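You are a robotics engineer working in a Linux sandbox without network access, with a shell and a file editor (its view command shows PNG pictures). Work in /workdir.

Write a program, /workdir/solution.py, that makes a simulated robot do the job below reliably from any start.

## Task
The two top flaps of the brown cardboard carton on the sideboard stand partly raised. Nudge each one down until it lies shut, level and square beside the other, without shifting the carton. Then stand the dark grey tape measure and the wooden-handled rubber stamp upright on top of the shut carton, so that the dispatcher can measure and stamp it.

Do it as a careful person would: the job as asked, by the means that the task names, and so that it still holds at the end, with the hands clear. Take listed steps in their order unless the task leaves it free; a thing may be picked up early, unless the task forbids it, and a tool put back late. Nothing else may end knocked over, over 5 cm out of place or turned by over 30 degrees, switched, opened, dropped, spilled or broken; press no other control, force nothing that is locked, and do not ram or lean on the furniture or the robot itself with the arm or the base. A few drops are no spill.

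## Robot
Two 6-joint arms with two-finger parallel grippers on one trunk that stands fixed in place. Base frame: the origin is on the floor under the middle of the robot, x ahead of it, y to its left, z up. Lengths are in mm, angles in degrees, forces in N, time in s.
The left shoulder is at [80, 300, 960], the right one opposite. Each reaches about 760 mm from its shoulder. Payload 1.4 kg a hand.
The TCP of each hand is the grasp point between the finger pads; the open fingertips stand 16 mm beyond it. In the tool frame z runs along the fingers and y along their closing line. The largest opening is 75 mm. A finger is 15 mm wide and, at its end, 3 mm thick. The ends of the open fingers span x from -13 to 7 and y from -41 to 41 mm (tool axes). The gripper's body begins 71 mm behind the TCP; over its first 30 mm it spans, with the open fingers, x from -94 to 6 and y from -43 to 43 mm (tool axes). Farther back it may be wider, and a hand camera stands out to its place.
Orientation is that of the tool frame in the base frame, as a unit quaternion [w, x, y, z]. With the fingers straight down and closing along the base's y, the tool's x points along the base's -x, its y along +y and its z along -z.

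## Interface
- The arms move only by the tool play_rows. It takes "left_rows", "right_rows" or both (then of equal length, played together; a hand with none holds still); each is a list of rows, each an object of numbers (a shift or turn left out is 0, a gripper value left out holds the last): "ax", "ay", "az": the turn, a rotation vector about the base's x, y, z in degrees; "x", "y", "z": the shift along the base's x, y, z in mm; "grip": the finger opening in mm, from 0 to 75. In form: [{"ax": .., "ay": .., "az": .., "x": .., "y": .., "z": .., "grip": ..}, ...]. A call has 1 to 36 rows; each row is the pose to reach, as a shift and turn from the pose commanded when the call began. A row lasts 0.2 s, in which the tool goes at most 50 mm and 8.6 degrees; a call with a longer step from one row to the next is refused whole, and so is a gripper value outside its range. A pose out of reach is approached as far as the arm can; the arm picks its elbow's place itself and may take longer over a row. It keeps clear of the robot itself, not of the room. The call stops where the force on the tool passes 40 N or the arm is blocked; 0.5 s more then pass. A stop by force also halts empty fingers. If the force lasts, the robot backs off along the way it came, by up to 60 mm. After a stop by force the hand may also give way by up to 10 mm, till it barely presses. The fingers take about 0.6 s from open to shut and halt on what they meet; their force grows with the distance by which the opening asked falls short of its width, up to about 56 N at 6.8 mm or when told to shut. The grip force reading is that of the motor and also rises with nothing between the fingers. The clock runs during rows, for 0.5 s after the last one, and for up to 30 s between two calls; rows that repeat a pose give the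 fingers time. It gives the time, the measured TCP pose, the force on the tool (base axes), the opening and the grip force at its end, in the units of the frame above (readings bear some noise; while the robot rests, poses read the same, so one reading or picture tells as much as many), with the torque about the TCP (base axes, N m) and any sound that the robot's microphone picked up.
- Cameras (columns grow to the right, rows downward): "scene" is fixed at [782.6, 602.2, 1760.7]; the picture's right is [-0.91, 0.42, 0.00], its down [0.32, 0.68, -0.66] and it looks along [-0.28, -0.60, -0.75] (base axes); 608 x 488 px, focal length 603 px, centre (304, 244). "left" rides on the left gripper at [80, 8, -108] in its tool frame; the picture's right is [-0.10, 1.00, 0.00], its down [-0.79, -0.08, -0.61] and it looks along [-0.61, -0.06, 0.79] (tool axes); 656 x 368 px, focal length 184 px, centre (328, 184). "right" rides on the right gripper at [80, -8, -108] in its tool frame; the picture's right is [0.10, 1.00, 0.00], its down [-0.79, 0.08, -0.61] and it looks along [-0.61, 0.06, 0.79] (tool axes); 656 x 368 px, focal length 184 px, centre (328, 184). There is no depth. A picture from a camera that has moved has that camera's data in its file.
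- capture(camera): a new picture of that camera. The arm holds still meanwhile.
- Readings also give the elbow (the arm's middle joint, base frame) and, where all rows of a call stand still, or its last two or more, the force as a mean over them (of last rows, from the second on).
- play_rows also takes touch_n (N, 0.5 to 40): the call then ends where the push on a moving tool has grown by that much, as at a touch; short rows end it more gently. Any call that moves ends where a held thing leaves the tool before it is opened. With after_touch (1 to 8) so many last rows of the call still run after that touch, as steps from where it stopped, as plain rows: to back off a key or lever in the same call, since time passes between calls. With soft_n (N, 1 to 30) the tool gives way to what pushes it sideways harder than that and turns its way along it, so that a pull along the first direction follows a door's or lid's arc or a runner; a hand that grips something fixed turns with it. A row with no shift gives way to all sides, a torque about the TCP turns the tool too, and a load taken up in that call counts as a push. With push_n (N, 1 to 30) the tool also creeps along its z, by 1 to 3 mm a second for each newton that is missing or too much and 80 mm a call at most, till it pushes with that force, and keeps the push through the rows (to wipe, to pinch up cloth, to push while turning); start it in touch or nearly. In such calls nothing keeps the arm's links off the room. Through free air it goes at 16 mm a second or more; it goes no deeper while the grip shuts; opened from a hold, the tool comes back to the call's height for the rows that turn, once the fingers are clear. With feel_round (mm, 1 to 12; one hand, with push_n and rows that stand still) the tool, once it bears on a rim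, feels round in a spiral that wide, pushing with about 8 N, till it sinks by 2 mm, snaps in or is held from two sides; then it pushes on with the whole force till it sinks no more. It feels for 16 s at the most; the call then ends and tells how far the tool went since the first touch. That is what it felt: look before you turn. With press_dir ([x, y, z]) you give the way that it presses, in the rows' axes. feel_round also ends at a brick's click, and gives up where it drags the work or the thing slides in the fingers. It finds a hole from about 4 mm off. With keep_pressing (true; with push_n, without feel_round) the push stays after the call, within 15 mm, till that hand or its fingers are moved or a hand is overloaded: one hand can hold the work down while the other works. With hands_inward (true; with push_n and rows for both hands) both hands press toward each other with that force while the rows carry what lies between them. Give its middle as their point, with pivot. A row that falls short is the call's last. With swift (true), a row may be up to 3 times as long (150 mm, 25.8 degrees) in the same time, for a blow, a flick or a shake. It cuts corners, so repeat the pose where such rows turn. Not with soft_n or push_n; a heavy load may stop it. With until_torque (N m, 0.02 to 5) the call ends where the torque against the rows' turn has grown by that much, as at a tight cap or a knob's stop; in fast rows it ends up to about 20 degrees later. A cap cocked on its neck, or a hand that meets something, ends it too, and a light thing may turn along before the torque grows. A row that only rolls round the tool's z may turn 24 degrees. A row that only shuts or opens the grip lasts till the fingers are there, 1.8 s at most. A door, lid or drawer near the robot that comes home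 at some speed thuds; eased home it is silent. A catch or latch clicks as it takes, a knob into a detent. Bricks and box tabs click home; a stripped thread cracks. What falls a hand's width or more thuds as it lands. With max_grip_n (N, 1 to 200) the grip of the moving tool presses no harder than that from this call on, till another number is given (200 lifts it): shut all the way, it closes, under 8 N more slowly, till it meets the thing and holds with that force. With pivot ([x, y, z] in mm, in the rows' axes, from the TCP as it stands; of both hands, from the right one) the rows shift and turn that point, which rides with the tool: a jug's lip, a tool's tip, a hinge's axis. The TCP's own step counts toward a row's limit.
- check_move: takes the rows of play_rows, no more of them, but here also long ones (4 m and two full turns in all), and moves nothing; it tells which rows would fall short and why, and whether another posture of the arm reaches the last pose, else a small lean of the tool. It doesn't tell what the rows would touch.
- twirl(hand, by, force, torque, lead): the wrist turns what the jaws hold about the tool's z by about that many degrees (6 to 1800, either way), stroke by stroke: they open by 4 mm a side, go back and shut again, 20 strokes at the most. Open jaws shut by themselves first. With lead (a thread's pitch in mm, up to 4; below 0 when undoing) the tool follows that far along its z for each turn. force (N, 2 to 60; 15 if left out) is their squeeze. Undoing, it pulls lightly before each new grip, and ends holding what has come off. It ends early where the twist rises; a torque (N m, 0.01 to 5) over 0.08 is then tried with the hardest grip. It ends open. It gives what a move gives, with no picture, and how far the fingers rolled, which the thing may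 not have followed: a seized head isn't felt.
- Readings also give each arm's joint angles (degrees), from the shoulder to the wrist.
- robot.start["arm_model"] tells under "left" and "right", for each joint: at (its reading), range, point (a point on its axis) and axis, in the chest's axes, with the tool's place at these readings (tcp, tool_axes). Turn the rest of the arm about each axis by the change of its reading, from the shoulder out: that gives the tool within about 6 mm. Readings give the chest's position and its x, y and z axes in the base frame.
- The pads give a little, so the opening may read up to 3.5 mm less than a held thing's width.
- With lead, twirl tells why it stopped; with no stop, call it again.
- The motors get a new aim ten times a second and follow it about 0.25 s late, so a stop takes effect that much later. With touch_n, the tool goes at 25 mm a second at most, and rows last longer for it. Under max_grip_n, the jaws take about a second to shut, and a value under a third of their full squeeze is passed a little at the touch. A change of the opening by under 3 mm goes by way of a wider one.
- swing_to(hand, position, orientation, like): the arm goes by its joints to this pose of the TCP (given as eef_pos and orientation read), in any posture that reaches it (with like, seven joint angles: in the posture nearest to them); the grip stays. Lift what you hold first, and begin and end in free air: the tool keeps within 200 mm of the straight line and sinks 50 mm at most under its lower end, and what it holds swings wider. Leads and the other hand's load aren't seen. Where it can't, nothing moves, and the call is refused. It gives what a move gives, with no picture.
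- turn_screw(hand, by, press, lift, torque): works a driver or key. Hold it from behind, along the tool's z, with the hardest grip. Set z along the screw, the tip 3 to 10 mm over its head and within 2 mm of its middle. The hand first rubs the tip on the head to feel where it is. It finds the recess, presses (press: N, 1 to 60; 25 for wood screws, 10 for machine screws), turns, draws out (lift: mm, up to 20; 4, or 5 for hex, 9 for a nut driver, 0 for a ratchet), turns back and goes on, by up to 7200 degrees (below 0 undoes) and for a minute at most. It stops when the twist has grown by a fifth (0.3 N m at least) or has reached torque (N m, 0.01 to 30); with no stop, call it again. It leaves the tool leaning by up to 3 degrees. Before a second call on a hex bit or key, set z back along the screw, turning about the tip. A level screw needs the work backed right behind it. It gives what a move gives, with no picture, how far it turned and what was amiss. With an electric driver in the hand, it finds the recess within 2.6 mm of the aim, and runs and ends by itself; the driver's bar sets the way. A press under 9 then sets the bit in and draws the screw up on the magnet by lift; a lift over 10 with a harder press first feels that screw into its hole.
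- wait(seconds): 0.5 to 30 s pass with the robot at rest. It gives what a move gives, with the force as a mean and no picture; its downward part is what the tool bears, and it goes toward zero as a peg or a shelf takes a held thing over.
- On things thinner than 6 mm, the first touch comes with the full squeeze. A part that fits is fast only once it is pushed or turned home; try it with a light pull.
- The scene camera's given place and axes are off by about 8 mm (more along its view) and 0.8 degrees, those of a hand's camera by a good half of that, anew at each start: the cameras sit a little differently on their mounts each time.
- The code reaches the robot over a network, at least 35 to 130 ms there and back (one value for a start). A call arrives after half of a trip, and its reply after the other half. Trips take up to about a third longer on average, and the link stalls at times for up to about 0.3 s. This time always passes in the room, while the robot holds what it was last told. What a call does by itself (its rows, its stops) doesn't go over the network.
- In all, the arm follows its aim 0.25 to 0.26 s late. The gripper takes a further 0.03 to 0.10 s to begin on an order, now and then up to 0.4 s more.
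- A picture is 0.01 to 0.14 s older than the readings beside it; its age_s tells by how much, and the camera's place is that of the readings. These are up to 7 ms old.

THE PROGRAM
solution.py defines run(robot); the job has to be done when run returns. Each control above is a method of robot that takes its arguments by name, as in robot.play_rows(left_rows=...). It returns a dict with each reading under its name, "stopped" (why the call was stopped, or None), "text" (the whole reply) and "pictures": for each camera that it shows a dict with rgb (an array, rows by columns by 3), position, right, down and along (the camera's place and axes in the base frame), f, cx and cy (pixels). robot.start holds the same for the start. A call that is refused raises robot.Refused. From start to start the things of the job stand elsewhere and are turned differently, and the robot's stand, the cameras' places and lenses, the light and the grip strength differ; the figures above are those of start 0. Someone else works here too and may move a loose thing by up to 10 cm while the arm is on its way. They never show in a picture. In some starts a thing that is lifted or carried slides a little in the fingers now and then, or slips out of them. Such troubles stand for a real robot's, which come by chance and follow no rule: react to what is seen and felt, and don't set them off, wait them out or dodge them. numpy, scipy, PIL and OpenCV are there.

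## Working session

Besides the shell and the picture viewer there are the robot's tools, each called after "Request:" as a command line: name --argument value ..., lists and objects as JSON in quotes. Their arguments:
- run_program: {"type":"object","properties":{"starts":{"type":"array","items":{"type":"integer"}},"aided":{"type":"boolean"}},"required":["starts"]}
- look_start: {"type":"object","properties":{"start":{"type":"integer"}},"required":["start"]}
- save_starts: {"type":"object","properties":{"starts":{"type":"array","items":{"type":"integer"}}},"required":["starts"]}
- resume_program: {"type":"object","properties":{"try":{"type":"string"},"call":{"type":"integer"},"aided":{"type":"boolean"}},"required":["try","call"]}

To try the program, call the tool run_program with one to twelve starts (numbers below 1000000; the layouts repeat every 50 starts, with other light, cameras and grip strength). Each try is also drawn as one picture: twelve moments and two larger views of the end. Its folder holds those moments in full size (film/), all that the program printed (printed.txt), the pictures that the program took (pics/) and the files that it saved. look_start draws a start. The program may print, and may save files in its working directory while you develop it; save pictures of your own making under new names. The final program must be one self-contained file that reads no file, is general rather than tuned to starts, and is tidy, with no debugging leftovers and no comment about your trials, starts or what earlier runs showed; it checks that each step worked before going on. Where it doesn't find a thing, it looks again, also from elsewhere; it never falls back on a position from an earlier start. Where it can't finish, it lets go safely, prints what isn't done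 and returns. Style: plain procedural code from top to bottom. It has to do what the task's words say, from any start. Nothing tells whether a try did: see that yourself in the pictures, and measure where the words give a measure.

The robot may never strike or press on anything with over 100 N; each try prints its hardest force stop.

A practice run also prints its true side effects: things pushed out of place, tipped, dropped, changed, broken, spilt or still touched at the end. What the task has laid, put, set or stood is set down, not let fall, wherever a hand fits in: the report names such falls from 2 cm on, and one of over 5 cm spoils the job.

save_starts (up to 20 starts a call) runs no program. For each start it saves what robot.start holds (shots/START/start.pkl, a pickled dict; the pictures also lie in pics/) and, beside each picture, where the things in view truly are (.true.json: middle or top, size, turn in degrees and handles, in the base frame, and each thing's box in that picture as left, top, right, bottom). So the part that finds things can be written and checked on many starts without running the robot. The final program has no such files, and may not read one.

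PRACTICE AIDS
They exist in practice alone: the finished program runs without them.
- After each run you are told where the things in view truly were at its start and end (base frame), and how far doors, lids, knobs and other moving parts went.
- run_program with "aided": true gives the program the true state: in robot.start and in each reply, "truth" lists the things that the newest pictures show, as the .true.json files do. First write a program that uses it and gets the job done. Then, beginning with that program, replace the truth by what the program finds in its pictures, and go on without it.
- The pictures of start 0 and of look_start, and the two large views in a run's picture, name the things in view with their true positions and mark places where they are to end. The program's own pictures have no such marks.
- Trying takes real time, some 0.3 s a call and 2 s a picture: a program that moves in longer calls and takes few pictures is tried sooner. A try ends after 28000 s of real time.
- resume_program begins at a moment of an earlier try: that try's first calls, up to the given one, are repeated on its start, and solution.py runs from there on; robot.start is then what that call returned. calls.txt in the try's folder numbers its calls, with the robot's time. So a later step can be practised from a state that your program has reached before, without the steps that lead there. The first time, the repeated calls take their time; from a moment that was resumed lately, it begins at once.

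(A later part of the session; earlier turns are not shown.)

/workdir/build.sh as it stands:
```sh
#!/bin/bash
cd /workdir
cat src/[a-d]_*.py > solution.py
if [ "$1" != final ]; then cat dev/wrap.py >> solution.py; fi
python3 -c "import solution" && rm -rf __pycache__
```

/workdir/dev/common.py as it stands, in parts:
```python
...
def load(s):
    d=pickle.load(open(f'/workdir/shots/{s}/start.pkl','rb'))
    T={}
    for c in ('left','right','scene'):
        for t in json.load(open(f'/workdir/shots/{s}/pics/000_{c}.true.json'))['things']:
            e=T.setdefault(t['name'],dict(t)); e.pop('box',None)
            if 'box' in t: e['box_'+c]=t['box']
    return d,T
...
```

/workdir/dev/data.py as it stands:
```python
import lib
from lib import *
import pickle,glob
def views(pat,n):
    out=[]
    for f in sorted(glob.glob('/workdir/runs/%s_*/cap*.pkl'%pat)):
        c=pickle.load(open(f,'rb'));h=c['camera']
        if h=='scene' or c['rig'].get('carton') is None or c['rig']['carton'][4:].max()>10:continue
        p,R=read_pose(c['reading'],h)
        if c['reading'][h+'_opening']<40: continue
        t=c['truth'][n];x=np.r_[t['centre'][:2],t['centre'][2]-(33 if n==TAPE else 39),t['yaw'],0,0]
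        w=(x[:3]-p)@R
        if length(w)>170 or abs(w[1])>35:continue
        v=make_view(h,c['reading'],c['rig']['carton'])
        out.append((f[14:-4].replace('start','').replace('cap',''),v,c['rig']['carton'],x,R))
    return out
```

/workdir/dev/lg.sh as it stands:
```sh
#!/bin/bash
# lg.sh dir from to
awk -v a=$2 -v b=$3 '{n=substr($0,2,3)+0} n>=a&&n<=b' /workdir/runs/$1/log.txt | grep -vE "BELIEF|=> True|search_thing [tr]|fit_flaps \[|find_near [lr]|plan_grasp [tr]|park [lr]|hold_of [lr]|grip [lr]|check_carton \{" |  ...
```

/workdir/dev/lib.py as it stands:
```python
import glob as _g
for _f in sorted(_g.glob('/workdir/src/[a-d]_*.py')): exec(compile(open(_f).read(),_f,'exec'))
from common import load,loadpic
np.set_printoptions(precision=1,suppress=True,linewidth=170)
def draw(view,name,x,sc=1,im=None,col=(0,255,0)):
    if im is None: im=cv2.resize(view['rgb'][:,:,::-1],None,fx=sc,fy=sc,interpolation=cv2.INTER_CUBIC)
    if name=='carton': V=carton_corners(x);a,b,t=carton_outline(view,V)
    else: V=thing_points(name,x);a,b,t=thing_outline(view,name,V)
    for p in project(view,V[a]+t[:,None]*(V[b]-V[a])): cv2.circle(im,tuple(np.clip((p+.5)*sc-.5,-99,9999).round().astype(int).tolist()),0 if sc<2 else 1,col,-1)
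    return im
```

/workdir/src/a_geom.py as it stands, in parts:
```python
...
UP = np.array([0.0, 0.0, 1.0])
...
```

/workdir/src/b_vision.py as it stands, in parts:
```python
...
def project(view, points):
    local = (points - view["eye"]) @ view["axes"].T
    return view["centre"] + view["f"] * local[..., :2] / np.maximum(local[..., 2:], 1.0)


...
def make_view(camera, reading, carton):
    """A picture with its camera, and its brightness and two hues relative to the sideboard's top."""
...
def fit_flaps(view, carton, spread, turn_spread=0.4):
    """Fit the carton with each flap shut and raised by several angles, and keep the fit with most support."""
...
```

```bash
cd /workdir; ./build.sh
```

```text
(no output)
```

Request:
run_program --starts '[13,14,15,16,17,18]' --aided true

```text
start 13: the program ran to its end; ended at 174 s after 89 calls; force stops 0; side effects: none; picture: runs/008_start13/film.png
truly, at the start (base frame, mm): untaped carton front flap middle [569.0, -26.0, 1076.0], turned to 34.8 degrees (shut 0.0, open 170.0); untaped carton back flap middle [575.0, -144.0, 1076.0], turned to 34.9 degrees (shut 0.0, open 170.0); tape measure middle [609.0, -263.0, 953.0], turned 43.0 degrees; untaped carton middle [572.0, -85.0, 983.0], turned -177.0 degrees; rubber stamp middle [568.0, 241.0, 959.0], turned -39.0 degrees; right case latch middle [437.0, 577.0, 934.0], turned to 100.0 degrees (shut 0.0, open 100.0); hex socket middle [620.0, 560.0, 936.0], turned -90.0 degrees
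truly, at the end (base frame, mm): untaped carton front flap middle [569.0, -35.0, 1048.0], turned to -0.0 degrees (shut 0.0, open 170.0); untaped carton back flap middle [575.0, -135.0, 1048.0], turned to -0.0 degrees (shut 0.0, open 170.0); tape measure middle [609.0, -263.0, 953.0], turned 43.0 degrees; untaped carton middle [572.0, -85.0, 983.0], turned -177.0 degrees; rubber stamp middle [568.0, 241.0, 959.0], turned -39.0 degrees; right case latch middle [437.0, 577.0, 934.0], turned to 100.0 degrees (shut 0.0, open 100.0); hex socket middle [620.0, 560.0, 936.0], turned -90.0 degrees
truly, parts that move: untaped carton front flap turns from 0 (shut) to 170 (open) degrees: 34.8 at the start, -0 to 34.8 on the way, -0 at the end; untaped carton back flap turns from 0 (shut) to 170 (open) degrees: 34.9 at the start, -0 to 34.9 on the way, -0 at the end; right case latch turns from 0 (shut) to 100 (open) degrees: 100 at the start, 100 to 100 on the way, 100 at the end
Not done: a flap is not shut.
clock 174 calls 89

start 14: the program ran to its end; ended at 158 s after 106 calls; force stops 0; side effects: none; picture: runs/008_start14/film.png
truly, at the start (base frame, mm): untaped carton front flap middle [646.0, -47.0, 1076.0], turned to 34.8 degrees (shut 0.0, open 170.0); untaped carton back flap middle [758.0, -7.0, 1076.0], turned to 34.9 degrees (shut 0.0, open 170.0); tape measure middle [542.0, -317.0, 953.0], turned 86.0 degrees; untaped carton middle [702.0, -27.0, 983.0], turned -70.0 degrees; rubber stamp middle [477.0, 311.0, 959.0], turned -83.0 degrees; right case latch middle [537.0, 577.0, 934.0], turned to 100.0 degrees (shut 0.0, open 100.0); fourth sideboard door middle [421.0, 280.0, 477.0], turned to 0.0 degrees (shut 0.0,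 open 100.0)
truly, at the end (base frame, mm): untaped carton front flap middle [654.0, -44.0, 1048.0], turned to -0.0 degrees (shut 0.0, open 170.0); untaped carton back flap middle [750.0, -10.0, 1048.0], turned to -0.0 degrees (shut 0.0, open 170.0); tape measure middle [686.0, -96.0, 1083.0], turned -164.0 degrees; untaped carton middle [702.0, -27.0, 983.0], turned -70.0 degrees; rubber stamp middle [641.0, 36.0, 1089.0], turned -109.0 degrees; right case latch middle [537.0, 577.0, 934.0], turned to 100.0 degrees (shut 0.0, open 100.0)
truly, parts that move: untaped carton front flap turns from 0 (shut) to 170 (open) degrees: 34.8 at the start, -0 to 34.8 on the way, -0 at the end; untaped carton back flap turns from 0 (shut) to 170 (open) degrees: 34.9 at the start, -0 to 34.9 on the way, -0 at the end; right case latch turns from 0 (shut) to 100 (open) degrees: 100 at the start, 100 to 100 on the way, 100 at the end; fourth sideboard door turns from 0 (shut) to 100 (open) degrees: 0 at the start, 0 to 0 on the way, 0 at the end
[(np.True_, np.True_), (np.False_, np.True_)] []
clock 157 calls 106

start 15: the program ran to its end; ended at 131 s after 80 calls; force stops 0; side effects: none; picture: runs/008_start15/film.png
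truly, at the start (base frame, mm): untaped carton front flap middle [564.0, 17.0, 1076.0], turned to 34.8 degrees (shut 0.0, open 170.0); untaped carton back flap middle [632.0, 115.0, 1076.0], turned to 34.9 degrees (shut 0.0, open 170.0); tape measure middle [722.0, -259.0, 953.0], turned -167.0 degrees; untaped carton middle [598.0, 66.0, 983.0], turned -35.0 degrees; rubber stamp middle [517.0, 305.0, 959.0], turned -46.0 degrees; pin box middle [569.0, 147.0, 954.0], turned -35.0 degrees; bolt box middle [668.0, 79.0, 954.0], turned -35.0 degrees; right case latch middle [587.0, 627.0, 934.0], turned to 100.0 degrees (shut 0.0, open 100.0); fourth sideboard door middle [471.0, 330.0, 477.0], turned to 0.0 degrees (shut 0.0, open 100.0)
truly, at the end (base frame, mm): untaped carton front flap middle [569.0, 25.0, 1048.0], turned to -0.0 degrees (shut 0.0, open 170.0); untaped carton back flap middle [627.0, 107.0, 1048.0], turned to -0.0 degrees (shut 0.0, open 170.0); tape measure middle [536.0, 53.0, 1083.0], turned -142.0 degrees; untaped carton middle [598.0, 66.0, 983.0], turned -35.0 degrees; rubber stamp middle [569.0, 144.0, 1089.0], turned -64.0 degrees; pin box middle [569.0, 147.0, 954.0], turned -35.0 degrees
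truly, parts that move: untaped carton front flap turns from 0 (shut) to 170 (open) degrees: 34.8 at the start, -0 to 34.8 on the way, -0 at the end; untaped carton back flap turns from 0 (shut) to 170 (open) degrees: 34.9 at the start, -0 to 34.9 on the way, -0 at the end; right case latch turns from 0 (shut) to 100 (open) degrees: 100 at the start, 100 to 100 on the way, 100 at the end; fourth sideboard door turns from 0 (shut) to 100 (open) degrees: 0 at the start, 0 to 0 on the way, 0 at the end
[(np.True_, np.True_), (np.True_, np.True_)] [np.int64(4)]
clock 130 calls 80

start 16: the program ran to its end; ended at 182 s after 111 calls; force stops 0; side effects: none; picture: runs/008_start16/film.png
truly, at the start (base frame, mm): untaped carton front flap middle [482.0, -5.0, 1076.0], turned to 34.8 degrees (shut 0.0, open 170.0); untaped carton back flap middle [482.0, 113.0, 1076.0], turned to 34.8 degrees (shut 0.0, open 170.0); tape measure middle [559.0, -304.0, 953.0], turned 52.0 degrees; untaped carton middle [482.0, 54.0, 983.0], turned 0.0 degrees; rubber stamp middle [565.0, 214.0, 959.0], turned 38.0 degrees; right case latch middle [437.0, 527.0, 934.0], turned to 100.0 degrees (shut 0.0, open 100.0); bolt box middle [532.0, 104.0, 954.0], turned 0.0 degrees; hex socket middle [620.0, 510.0, 936.0], turned -90.0 degrees; tool case middle [560.0, 615.0, 937.0], turned -90.0 degrees; left case latch middle [437.0, 703.0, 934.0], turned to 100.0 degrees (shut 0.0, open 100.0)
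truly, at the end (base frame, mm): untaped carton front flap middle [482.0, 3.0, 1048.0], turned to -0.0 degrees (shut 0.0, open 170.0); untaped carton back flap middle [482.0, 104.0, 1048.0], turned to -0.0 degrees (shut 0.0, open 170.0); tape measure middle [513.0, 25.0, 1083.0], turned 35.0 degrees; untaped carton middle [482.0, 54.0, 983.0], turned 0.0 degrees; rubber stamp middle [418.0, 84.0, 1089.0], turned 28.0 degrees; right case latch middle [437.0, 527.0, 934.0], turned to 100.0 degrees (shut 0.0, open 100.0); hex socket middle [620.0, 510.0, 936.0], turned -90.0 degrees; tool case middle [560.0, 615.0, 937.0], turned -90.0 degrees
truly, parts that move: untaped carton front flap turns from 0 (shut) to 170 (open) degrees: 34.8 at the start, -0 to 34.8 on the way, -0 at the end; untaped carton back flap turns from 0 (shut) to 170 (open) degrees: 34.8 at the start, -0 to 34.8 on the way, -0 at the end; right case latch turns from 0 (shut) to 100 (open) degrees: 100 at the start, 100 to 100 on the way, 100 at the end; left case latch turns from 0 (shut) to 100 (open) degrees: 100 at the start, 100 to 100 on the way, 100 at the end
[(np.True_, np.True_), (np.True_, np.True_)] []
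clock 181 calls 111

start 17: the program ran to its end; ended at 128 s after 76 calls; force stops 0; side effects: none; picture: runs/008_start17/film.png
truly, at the start (base frame, mm): untaped carton front flap middle [636.0, 39.0, 1076.0], turned to 34.8 degrees (shut 0.0, open 170.0); untaped carton back flap middle [668.0, -75.0, 1076.0], turned to 34.8 degrees (shut 0.0, open 170.0); tape measure middle [686.0, -267.0, 953.0], turned 160.0 degrees; untaped carton middle [652.0, -18.0, 983.0], turned -165.0 degrees; rubber stamp middle [497.0, 271.0, 959.0], turned 106.0 degrees; right case latch middle [537.0, 577.0, 934.0], turned to 100.0 degrees (shut 0.0, open 100.0); bolt box middle [617.0, -80.0, 954.0], turned -165.0 degrees; fourth sideboard door middle [421.0, 280.0, 477.0], turned to 0.0 degrees (shut 0.0, open 100.0)
truly, at the end (base frame, mm): untaped carton front flap middle [639.0, 31.0, 1048.0], turned to -0.0 degrees (shut 0.0, open 170.0); untaped carton back flap middle [666.0, -67.0, 1048.0], turned to -0.0 degrees (shut 0.0, open 170.0); tape measure middle [618.0, -68.0, 1083.0], turned -157.0 degrees; untaped carton middle [652.0, -18.0, 983.0], turned -164.0 degrees; rubber stamp middle [572.0, 7.0, 1089.0], turned 80.0 degrees
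truly, parts that move: untaped carton front flap turns from 0 (shut) to 170 (open) degrees: 34.8 at the start, -0 to 34.8 on the way, -0 at the end; untaped carton back flap turns from 0 (shut) to 170 (open) degrees: 34.8 at the start, -0 to 34.8 on the way, -0 at the end; right case latch turns from 0 (shut) to 100 (open) degrees: 100 at the start, 100 to 100 on the way, 100 at the end; fourth sideboard door turns from 0 (shut) to 100 (open) degrees: 0 at the start, 0 to 0 on the way, 0 at the end
[(np.True_, np.True_), (np.True_, np.True_)] []
clock 126 calls 76

start 18: the program ran to its end; ended at 172 s after 107 calls; force stops 0; side effects: none; picture: runs/008_start18/film.png
truly, at the start (base frame, mm): untaped carton front flap middle [643.0, -55.0, 1076.0], turned to 34.8 degrees (shut 0.0, open 170.0); untaped carton back flap middle [737.0, 17.0, 1076.0], turned to 34.9 degrees (shut 0.0, open 170.0); tape measure middle [611.0, -308.0, 953.0], turned -138.0 degrees; untaped carton middle [690.0, -19.0, 983.0], turned -53.0 degrees; rubber stamp middle [608.0, 241.0, 959.0], turned -44.0 degrees; right case latch middle [587.0, 627.0, 934.0], turned to 100.0 degrees (shut 0.0, open 100.0); fourth sideboard door middle [471.0, 330.0, 477.0], turned to 0.0 degrees (shut 0.0, open 100.0)
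truly, at the end (base frame, mm): untaped carton front flap middle [651.0, -50.0, 1048.0], turned to -0.0 degrees (shut 0.0, open 170.0); untaped carton back flap middle [731.0, 12.0, 1048.0], turned to -0.0 degrees (shut 0.0, open 170.0); tape measure middle [670.0, -73.0, 1083.0], turned -159.0 degrees; untaped carton middle [691.0, -19.0, 983.0], turned -53.0 degrees; rubber stamp middle [608.0, 241.0, 959.0], turned -44.0 degrees
truly, parts that move: untaped carton front flap turns from 0 (shut) to 170 (open) degrees: 34.8 at the start, -0 to 34.8 on the way, -0 at the end; untaped carton back flap turns from 0 (shut) to 170 (open) degrees: 34.9 at the start, -0 to 34.9 on the way, -0 at the end; right case latch turns from 0 (shut) to 100 (open) degrees: 100 at the start, 100 to 100 on the way, 100 at the end; fourth sideboard door turns from 0 (shut) to 100 (open) degrees: 0 at the start, 0 to 0 on the way, 0 at the end
[(np.True_, np.True_), (np.True_, np.False_)] []
clock 169 calls 107
```

```bash
cd /workdir; python3 dev/sum.py $(ls -dv runs/008*)
```

```text
008_start13 .76 .87 F nc7 *14 F F nc33 F F F F
008_start14 .91 .88 F *13 F *25 .73 nc33 .66 nc36 .62 A:None g32 g54 <me@53 5 -4 0 92 0> .89 .85 g75 .85 .86 A:None g32 g54 <me@76 139 225 130 -342 0> .75 .76 .73 .67 A:None g29 g52 <st@101 164 -275 130 -26 0> .61 .90 .40 !find_near@106
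008_start15 .68 .60 F *13 F *25 .90 .84 .78 A:None g32 g54 <me@52 -186 312 130 25 0> .74 .75 .71 .71 A:None g28 g52 <st@75 52 -161 130 -18 0> .58 .76 .61
008_start16 .80 .74 F *9 F *22 F F F .85 .86 .80 A:None g32 g54 <me@82 -46 329 130 -17 0> .82 .88 g59 .85 .73 A:None g29 g52 <st@106 -147 -130 130 -10 0> .66 .73 .42
008_start17 .83 .70 F *13 F *24 .86 .74 .76 A:None g32 g54 <me@51 -68 199 130 -317 0> .74 .80 .77 .72 A:None g29 g52 <st@71 75 -264 130 -26 0> .66 .93 .51
008_start18 .95 .90 F F *22 !travel@24 !park@24 .87 .84 .79 A:None g32 g54 <me@45 10 -2 0 318 0> .86 .87 g75 .78 .76 A:None g32 g54 <me@67 49 237 130 -339 0> .67 nc71 .15 !find_near@71 A:None ANEW@73 .89 nc76 .16 !find_near@76 A:None ANEW@78 .90 nc81 .16 !find_near@81 A:None ANEW@83 .89 nc86 .17 !find_near@86 A:None ANEW@88 .89 nc91 .18 !find_near@91 A:None ANEW@93 .89 nc96 .17 !find_near@96 A:None ANEW@98 .90 nc101 .17 !find_near@101 A:None ANEW@103 .90 .90 .89
```

```bash
cd /workdir; grep -h "fit_flaps =>" runs/008_start13/log.txt | cut -c1-130 | sed -n '3,8p'; dev/lg.sh 008_start18 14 25 | grep -v "TRUTH\|look\|trim"; dev/lg.sh 008_start18 69 73 | grep -v "TRUTH\|look\|trim" | head -20
```

```text
[  6  12.5]     fit_flaps => ([576.  -82.7 920.    2.8  33.4  33.3], [ 0. -0.  0.], 0.81, 184.80) cpu 0.3
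[ 18  34.4]   fit_flaps => ([575.5 -83.4 920.    2.9   0.   31.6], [0. 0. 0.], 0.85, 209.84) cpu 0.3
[ 20  39.7]     fit_flaps => ([575.4 -83.4 920.    2.9   0.   31.6], [0. 0. 0.], 0.83, 181.20) cpu 0.4
[ 30  58.0]   fit_flaps => ([575.4 -82.5 920.    2.8   3.3  13.9], [0. 0. 0.], 0.79, 186.73) cpu 0.3
[ 32  64.0]     fit_flaps => ([575.5 -82.9 920.    3.    3.4  13.2], [0. 0. 0.], 0.76, 155.26) cpu 0.4
[ 41  79.8]   fit_flaps => ([575.4 -82.9 920.    2.8   4.6  12.5], [0. 0. 0.], 0.79, 183.05) cpu 0.4
14 . r 6 -> [ 671. -37.6 1104.3] A(h38 t60 r-95) F [7.6 2.7 3. ] o 75.0 
15 . r 6 -> [ 670.6 -37.7 1104.1] A(h38 t61 r-95) F [5.8 2.1 3.2] o 74.9 
16 . r 5 -> [ 662.8 -41.9 1157.1] A(h38 t67 r-95) F [-3.9 -1.2 -4.2] o 75.0 
16 travel right [ -0. -12. 80. 75. 90. 0.]
17 . r 21 -> [ 342.5 -298.4 1148. ] A(h1 t37 r-0) F [1.4 1.3 2.9] o 75.0 
17 nudge_flap => None
17 check_carton
18 capture 'scene'} pic 5
18 fit_flaps => ([698.9 -19.5 920. 127.7 -0. 32.4], [-0. -0. 0.], 0.88, 226.15)
18 nudge_flap 5
18 plan_nudge 5
18 plan_nudge => (left, ([ 667.9 98.3 1168.7], A(h-19 t68 r-95)), ([ 667.9 98.3 1093.4], A(h-19 t68 r-95)))
18 travel left [-13.1 37.8 45.9 28.4 84.8 -92.9]
19 . l 17 -> [ 665.7 100.3 1168.1] A(h-19 t68 r-95) F [ 2.3 -0.1 0.8] o 75.0 
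19 check_carton
20 capture 'scene'} pic 6
20 fit_flaps => ([698. -19.8 920. 127.4 -0. 0. ], [-0. -0. 0.], 0.62, 68.55)
20 search_carton [-0. 32.4] 0.01
20 fit_flaps => ([701.2 -24.3 914.8 127.3 -0. 0. ], [-0. 0. 0.], 0.63, 70.87)
20 search_carton => ([701.2 -24.3 914.8 127.3 -0. 0. ], [-0. 0. 0.], 0.63, 70.87)
21 capture 'left'} pic 7
21 error ([-6.2 -8.5 45.5], R[ 3.6 5.7 -1.8])
22 . l 15 -> [ 676.8 101.5 1123. ] A(h-20 t77 r-95) F [ 0.3 -0.5 6.1] o 74.7 ['heard: thud']
23 . l 4 -> [ 667. 104.3 1122.6] A(h-17 t61 r-95) F [-5.8 2.6 -2.8] o 74.9 
23 travel left [ 30. -30. 98. 75. 90. 0.]
24 . l 16 -> [ 234.4 405.3 1057.6] A(h43 t40 r10) F [ 0.1 -1.2 -1. ] o 75.0 
24 travel => False
24 park => False
24 nudge_flap => None
24 check_carton
25 capture 'scene'} pic 8
25 fit_flaps => ([700. -19.3 920. 127.6 -0. -0. ], [-0. -0. 0.], 0.83, 184.43)
25 stand_on_carton tape measure
25 approach tape measure
25 plan_grasp => {cost=37.28 hand=right heading=41.58 height=53.00 opening=75.00 direct=False}
25 travel left [ 30. -30. 98. 75. 90. 0.]
69 . r 10 -> [ 341. -299.3 1148.1] A(h-0 t37 r-1) F [3.1 0.4 3.8] o 54.0 
69 stand_on_carton rubber stamp
69 approach rubber stamp
69 plan_grasp => {cost=5.60 hand=left heading=-5.17 height=54.00 opening=75.00 direct=True}
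69 travel right [ -0. -12. 80. 75. 90. 0.]
69 travel left [ -3.4 2.1 126.6 -20.7 88.9 -3. ]
70 . l 11 -> [ 527.2 269.6 1002.1] A(h-3 t72 r-3) F [-5. 0.9 -0.1] o 75.0 
71 capture 'left'} pic 18
71 error ([-3.1 -4.3 45.5], R[ 2.7 6.1 -1.2])
71 search_thing => ([608.5 252.6 930.4 133.5 0. -0.6], [-0. -0. -0.], 0.15, -99.13)
71 find_near => False
71 approach => None
71 travel left [ 30. -30. 98. 75. 90. 0.]
72 . l 11 -> [ 233.5 401.1 1117.9] A(h30 t37 r1) F [ 0.4 -2.1 -4.8] o 75.0 
72 travel right [ -0. -12. 80. 75. 90. 0.]
72 check_carton
73 capture 'scene'} pic 19
73 fit_flaps => ([700.1 -19.3 920. 127.7 -0. -0. ], [-0. -0. -0.], 0.82, 182.46)
73 find_anew rubber stamp
```

```bash
cd /workdir/dev; cat > t12.py <<'EOF'
from data import *
import sys
ims=[]
for f in sys.argv[1:]:
    c=pickle.load(open('/workdir/runs/'+f.replace('_','_start').replace('/','/cap')+'.pkl','rb'))
    x=c['rig']['carton'];v=make_view(c['camera'],c['reading'],x);v.update(c['rig']['scene'])
    fit=fit_flaps(v,x,[6,6,.1,2],.01);print(fit)
    im=draw(v,'carton',fit.pose,3);u=(3*project(v,x[:3]+90*UP)).astype(int)
    ims.append(np.pad(im,((300,300),(300,300),(0,0)))[u[1]+20:u[1]+580,u[0]+70:u[0]+530])
cv2.imwrite('g.png',np.hstack(ims))
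EOF
grep -h "capture.*scene" ../runs/008_start1[36]/log.txt | awk '{printf "%s ",$NF}'; python3 t12.py 008_13/008 008_16/008 008_15/019
```

```text
3 5 6 8 9 11 12 14 15 17 18 20 21 23 3 5 6 8 9 11 12 14 15 17 28 29 30 Fit(pose=array([575.4, -82.5, 920. ,   2.8,   3.3,  13.9]), turn=array([0., 0., 0.]), match=np.float64(0.7945199880717608), support=np.float64(186.72567243749637))
Fit(pose=array([488.4,  56.1, 920. ,  -0.2,  -0. ,   8.3]), turn=array([-0.,  0.,  0.]), match=np.float64(0.831182966686932), support=np.float64(199.37214594553308))
Fit(pose=array([604. ,  61.4, 920. , 144.8,   9.8,  -0. ]), turn=array([0., 0., 0.]), match=np.float64(0.8318327214558937), support=np.float64(209.71827996012485))
```

View /workdir/dev/g.png

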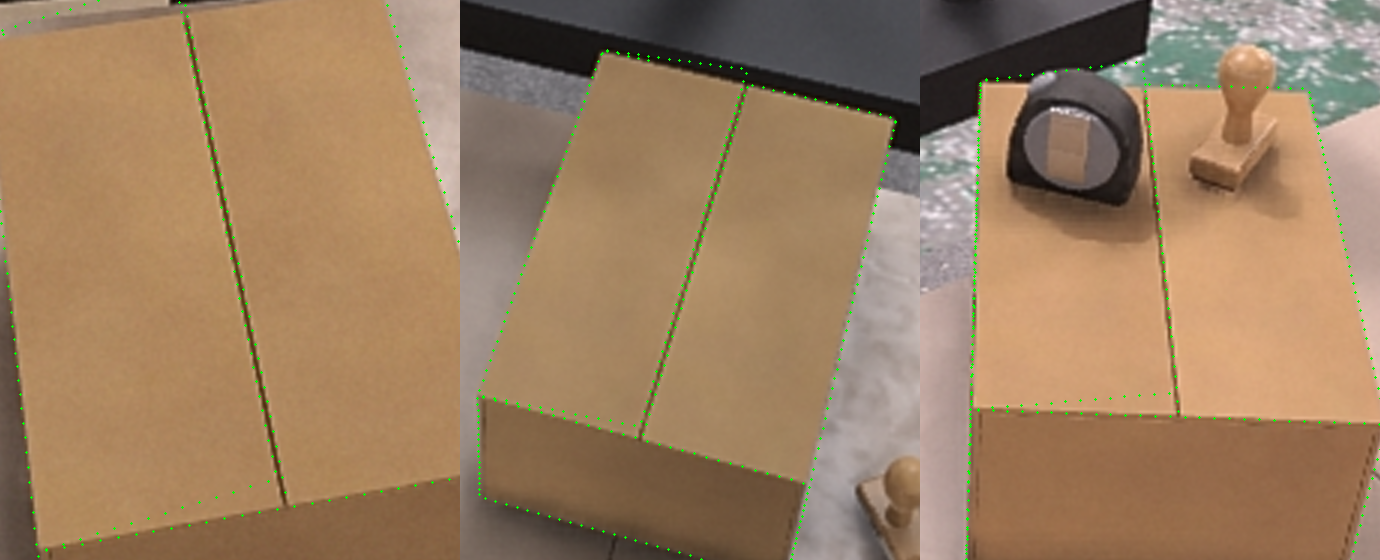

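```bash
cd /workdir && cat build.sh && wc -l src/* dev/*.py && cat src/a_geom.py
```

```text
#!/bin/bash
cd /workdir
cat src/[a-d]_*.py > solution.py
if [ "$1" != final ]; then cat dev/wrap.py >> solution.py; fi
python3 -c "import solution" && rm -rf __pycache__
  213 src/a_geom.py
  326 src/b_vision.py
  163 src/c_motion.py
  419 src/d_job.py
   19 dev/avg.py
   18 dev/col.py
   15 dev/common.py
   16 dev/data.py
    5 dev/ed.py
   31 dev/exp1.py
   32 dev/exp2.py
   31 dev/exp3.py
   20 dev/geo.py
   10 dev/grid.py
   29 dev/head.py
   45 dev/kin.py
   19 dev/kin0.py
   10 dev/lib.py
   28 dev/man.py
    9 dev/mont.py
   11 dev/rect.py
   24 dev/sum.py
   13 dev/t1.py
   10 dev/t10.py
   14 dev/t11.py
   10 dev/t12.py
    8 dev/t2.py
   12 dev/t3.py
   21 dev/t4.py
   12 dev/t5.py
   25 dev/t6.py
   24 dev/t7.py
   33 dev/t8.py
   12 dev/t9.py
   12 dev/tab.py
  104 dev/vis0.py
   70 dev/wrap.py
 1873 total
"""Shut the carton's two flaps, then stand the tape measure and the stamp on it.

Lengths are in mm and angles in degrees, in the base frame unless stated.
A carton is [x, y, z, yaw, flap angle, flap angle]; a thing is
[x, y, z, yaw, lean about its length, lean about its width]. In both, x, y, z
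is the middle of the foot.
"""
from collections import namedtuple

import cv2
import numpy as np
from scipy.spatial.transform import Rotation

UP = np.array([0.0, 0.0, 1.0])
TABLE = 920.0
HALF_LENGTH, HALF_WIDTH, HINGE_HEIGHT, CARTON_HEIGHT, FLAP = 140.0, 100.0, 127.5, 130.0, 99.5
TAPE, STAMP = "tape measure", "rubber stamp"

SIDE = {"left": 1.0, "right": -1.0}
UPPER_ARM, FOREARM, FOREARM_BEND, WRIST = 264.0, 252.2, 13.76, 74.0
WRIST_TO_TCP = np.array([44.0, 0.0, 166.3])
JOINT_LOW = np.array([-100.0, -60.0, 27.0, -87.0, 4.0, -116.0])
JOINT_HIGH = np.array([100.0, 110.0, 165.0, 87.0, 176.0, 116.0])
WIDE = 75.0
SAG = 18.0

TILTS = np.arange(30.0, 82, 3)
GRASP_HEIGHTS = {TAPE: (45.0, 53.0), STAMP: (54.0, 59.0)}
OPENINGS = (WIDE, 60.0, 48.0)
CARTON_MATCH, THING_MATCH = 0.5, {TAPE: 0.55, STAMP: 0.4}
SHUT_ANGLE = 6.0

Fit = namedtuple("Fit", "pose turn match support")


# ---------------------------------------------------------------- geometry

def rot(vector):
    return Rotation.from_rotvec(vector, degrees=True).as_matrix()


def rotvec(matrix):
    return Rotation.from_matrix(matrix).as_rotvec(degrees=True)


def length(vectors):
    return np.linalg.norm(vectors, axis=-1)


def wrap(angle, period=360.0):
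    return (angle + period / 2) % period - period / 2


def grid(*values):
    """All combinations of the values, one flat array for each."""
    return [a.ravel() for a in np.meshgrid(*values, indexing="ij")]


def attitude(heading, tilt, roll=0.0):
    """Tool axes with the fingers tilted from straight down toward a heading."""
    angles = np.stack(np.broadcast_arrays(heading, 180.0 - tilt, roll), -1)
    return Rotation.from_euler("ZYZ", angles, degrees=True).as_matrix()


def arm_base(hand):
    return np.array([60.0, 300.0 * SIDE[hand], 960.0])


def bearing(hand, point):
    way = point - arm_base(hand)
    return np.degrees(np.arctan2(way[..., 1], way[..., 0]))


def inverse(hand, position, axes):
    """Joint angles (elbow up) for tool poses; too far a pose gives a straight elbow."""
    wrist = position - axes @ WRIST_TO_TCP - arm_base(hand)
    swing = np.arctan2(wrist[..., 1], wrist[..., 0])
    out = np.stack([np.cos(swing), np.sin(swing), 0 * swing], -1)
    x, z = axes[..., 0] + 0 * out, axes[..., 2] + 0 * out
    pitch = np.arctan2((z * out).sum(-1), z[..., 2]) % (2 * np.pi)
    yaw = np.arcsin(np.clip((z * np.cross(UP, out)).sum(-1), -1, 1))
    x0 = out * np.cos(pitch)[..., None] - UP * np.sin(pitch)[..., None]
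    roll = np.arctan2((x * np.cross(z, x0)).sum(-1), (x * x0).sum(-1))
    r = length(wrist[..., :2]) - 20 - WRIST * np.sin(pitch)
    h = wrist[..., 2] - WRIST * np.cos(pitch)
    bend = np.arccos(np.clip((r * r + h * h - UPPER_ARM ** 2 - FOREARM ** 2) / (2 * UPPER_ARM * FOREARM), -1, 1))
    lean = np.arctan2(r, h) - np.arctan2(FOREARM * np.sin(bend), UPPER_ARM + FOREARM * np.cos(bend))
    elbow = bend + np.radians(FOREARM_BEND)
    return np.degrees(np.stack([swing, lean, elbow, pitch - lean - elbow, np.pi / 2 + yaw, roll], -1))


def forward(hand, joints):
    """Tool position, tool axes, elbow and wrist for joint angles."""
    swing, lean, elbow, pitch, yaw, roll = np.moveaxis(np.radians(joints), -1, 0)
    out = np.stack([np.cos(swing), np.sin(swing), 0 * swing], -1)

    def link(size, angle):
        return size * (out * np.sin(angle)[..., None] + UP * np.cos(angle)[..., None])

    elbow_at = arm_base(hand) + 20 * out + link(UPPER_ARM, lean)
    wrist_at = elbow_at + link(FOREARM, lean + elbow - np.radians(FOREARM_BEND))
    turn = Rotation.from_euler("ZYX", np.stack([swing, lean + elbow + pitch, np.pi / 2 - yaw], -1))
    axes = (turn * Rotation.from_rotvec(roll[..., None] * UP)).as_matrix()
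    return wrist_at + link(WRIST, lean + elbow + pitch) + axes @ WRIST_TO_TCP, axes, elbow_at, wrist_at


def joint_room(joints):
    return np.minimum(joints - JOINT_LOW, JOINT_HIGH - joints).min(-1)


def hand_balls(hand, opening):
    """Spheres (x, y, z, radius; tool axes) that cover fingers, gripper and camera stalk."""
    y, side = opening / 2, SIDE[hand]
    half = np.array([(0, y + 1, 13, 4), (-3, y + 1, -3, 8), (-4, y + 2, -17, 10), (-5, y + 4, -31, 12),
                     (-4, y + 9, -46, 12), (-4, y + 13, -61, 13), (-45, y + 4, -62, 13),
                     (-10, 28, -86, 18), (-45, 28, -86, 18), (-80, 28, -86, 18)])
    rest = [(-44, 0, -118, 36), (-44, 0, -166, 42), (20, 2 * side, -125, 13), (50, 5 * side, -117, 13),
            (80, 8 * side, -108, 16)]
    return np.vstack([half, half * [1, -1, 1, 1], rest])


def arm_balls(hand, joints, balls):
    """Centres and radii of the spheres that ride on the tool, followed by those of the arm."""
    position, axes, elbow, wrist = forward(hand, joints)
    centres = position[..., None, :] + balls[:, :3] @ np.swapaxes(axes, -1, -2)
    links = [elbow + t * (wrist - elbow) for t in np.linspace(0, 1, 7)]
    links += [elbow + t * (arm_base(hand) - elbow) for t in (0.2, 0.4, 0.6)]
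    knuckle, across = position - axes @ WRIST_TO_TCP, np.cross(UP, wrist - arm_base(hand))
    links.append(knuckle + 52 * np.cross((knuckle - wrist) / WRIST, across / length(across)[..., None]))
    return np.concatenate([centres, np.stack(links, -2)], -2), np.r_[balls[:, 3], [42.0] * len(links)]


def gaps(centres, radii, boxes):
    """Each sphere's distance from the sideboard's top and from boxes (middle, axes, half size)."""
    gap = np.hypot(np.maximum(280 - centres[..., 0], 0), np.maximum(centres[..., 2] - TABLE, 0))
    for middle, axes, half in boxes:
        over = abs((centres - middle) @ axes) - half
        gap = np.minimum(gap, length(np.maximum(over, 0)) + np.minimum(over.max(-1), 0))
    return gap - radii


def clearance(hand, joints, balls, boxes):
    return gaps(*arm_balls(hand, joints, balls), boxes).min(-1)


# ---------------------------------------------------------------- shapes

CARTON_FACES = [(0, 1, 2), (6, 7, 8), (0, 6, 2), (1, 7, 3), (2, 3, 4), (8, 9, 10), (2, 3, 8)]
CARTON_EDGES = [(0, 1), (2, 3), (4, 5), (0, 2), (1, 3), (6, 7), (8, 9), (10, 11), (6, 8), (7, 9),
                (0, 6), (1, 7), (2, 8), (3, 9)]
FLAP_ENDS = [(2, 4), (3, 5), (8, 10), (9, 11)]


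def on_carton(carton, along, across, height):
    return np.stack(np.broadcast_arrays(along, across, height), -1) @ rot(carton[3] * UP).T + carton[:3]


def carton_corners(carton):
    """For each long side: the two ends of its foot, of its hinge and of its flap's free edge."""
    corners = []
    for side, angle in zip((1, -1), np.radians(carton[4:6])):
        for across, height in ((HALF_WIDTH, 0), (HALF_WIDTH, HINGE_HEIGHT),
                               (HALF_WIDTH - FLAP * np.cos(angle), HINGE_HEIGHT + FLAP * np.sin(angle))):
            corners += [(HALF_LENGTH, side * across, height), (-HALF_LENGTH, side * across, height)]
    return on_carton(carton, *np.transpose(corners))


def carton_boxes(carton):
    """The body and the two flaps as boxes."""
    axes, corners = rot(carton[3] * UP), carton_corners(carton)
    boxes = [(carton[:3] + UP * CARTON_HEIGHT / 2, axes, np.array([HALF_LENGTH, HALF_WIDTH, CARTON_HEIGHT / 2]))]
    for flap, angle in ((corners[2:6], -carton[4]), (corners[8:12], carton[5])):
        boxes.append((flap.mean(0), axes @ rot([angle, 0, 0]), np.array([HALF_LENGTH, FLAP / 2, 2.0])))
    return boxes


def tape_parts():
    case = []
    for inset, y in ((0.0, 12.0), (3.0, 14.7)):
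        outline = [(32.5, inset), (35.5 - inset, 3)]
        outline += [((35.5 - inset) * np.cos(a), 32.5 + (34.5 - inset) * np.sin(a)) for a in np.arange(6) * np.pi / 11]
        case += [(a * x, b * y, z) for x, z in outline for a in (1, -1) for b in (1, -1)]
    discs = [(26.5 * np.cos(a), y, 35.5 + 26.5 * np.sin(a)) for a in np.arange(12) * np.pi / 6 for y in (16.3, -16.3)]
    return [np.array(case + discs)]


def stamp_parts():
    def turned(profile):
        return np.array([(r * np.cos(a), r * np.sin(a), z) for r, z in profile for a in np.arange(14) * np.pi / 7])

    corner = (28.7, 13.3, 3), (30.2, 13.3, 5), (28.7, 14.8, 5), (30.2, 13.3, 16), (28.7, 14.8, 16), (28.2, 12.8, 18)
    block = [(a * x, b * y, z) for a in (1, -1) for b in (1, -1) for x, y, z in corner]
    knob = turned([(7.5, 40), (13.7, 54), (15.2, 63), (13.7, 68.5), (8, 74), (2, 76.5)])
    return [np.array(block), knob, turned([(7.8, 18), (7.3, 41)])]


PARTS = {TAPE: tape_parts(), STAMP: stamp_parts()}


def thing_axes(thing):
    return Rotation.from_euler("ZXY", thing[3:6], degrees=True).as_matrix()


def thing_points(name, thing):
    return np.vstack(PARTS[name]) @ thing_axes(thing).T + thing[:3]


def thing_boxes(name, thing):
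    axes = thing_axes(thing)
    return [(thing[:3] + axes @ (part.max(0) + part.min(0)) / 2, axes, np.ptp(part, axis=0) / 2)
            for part in PARTS[name]]
```

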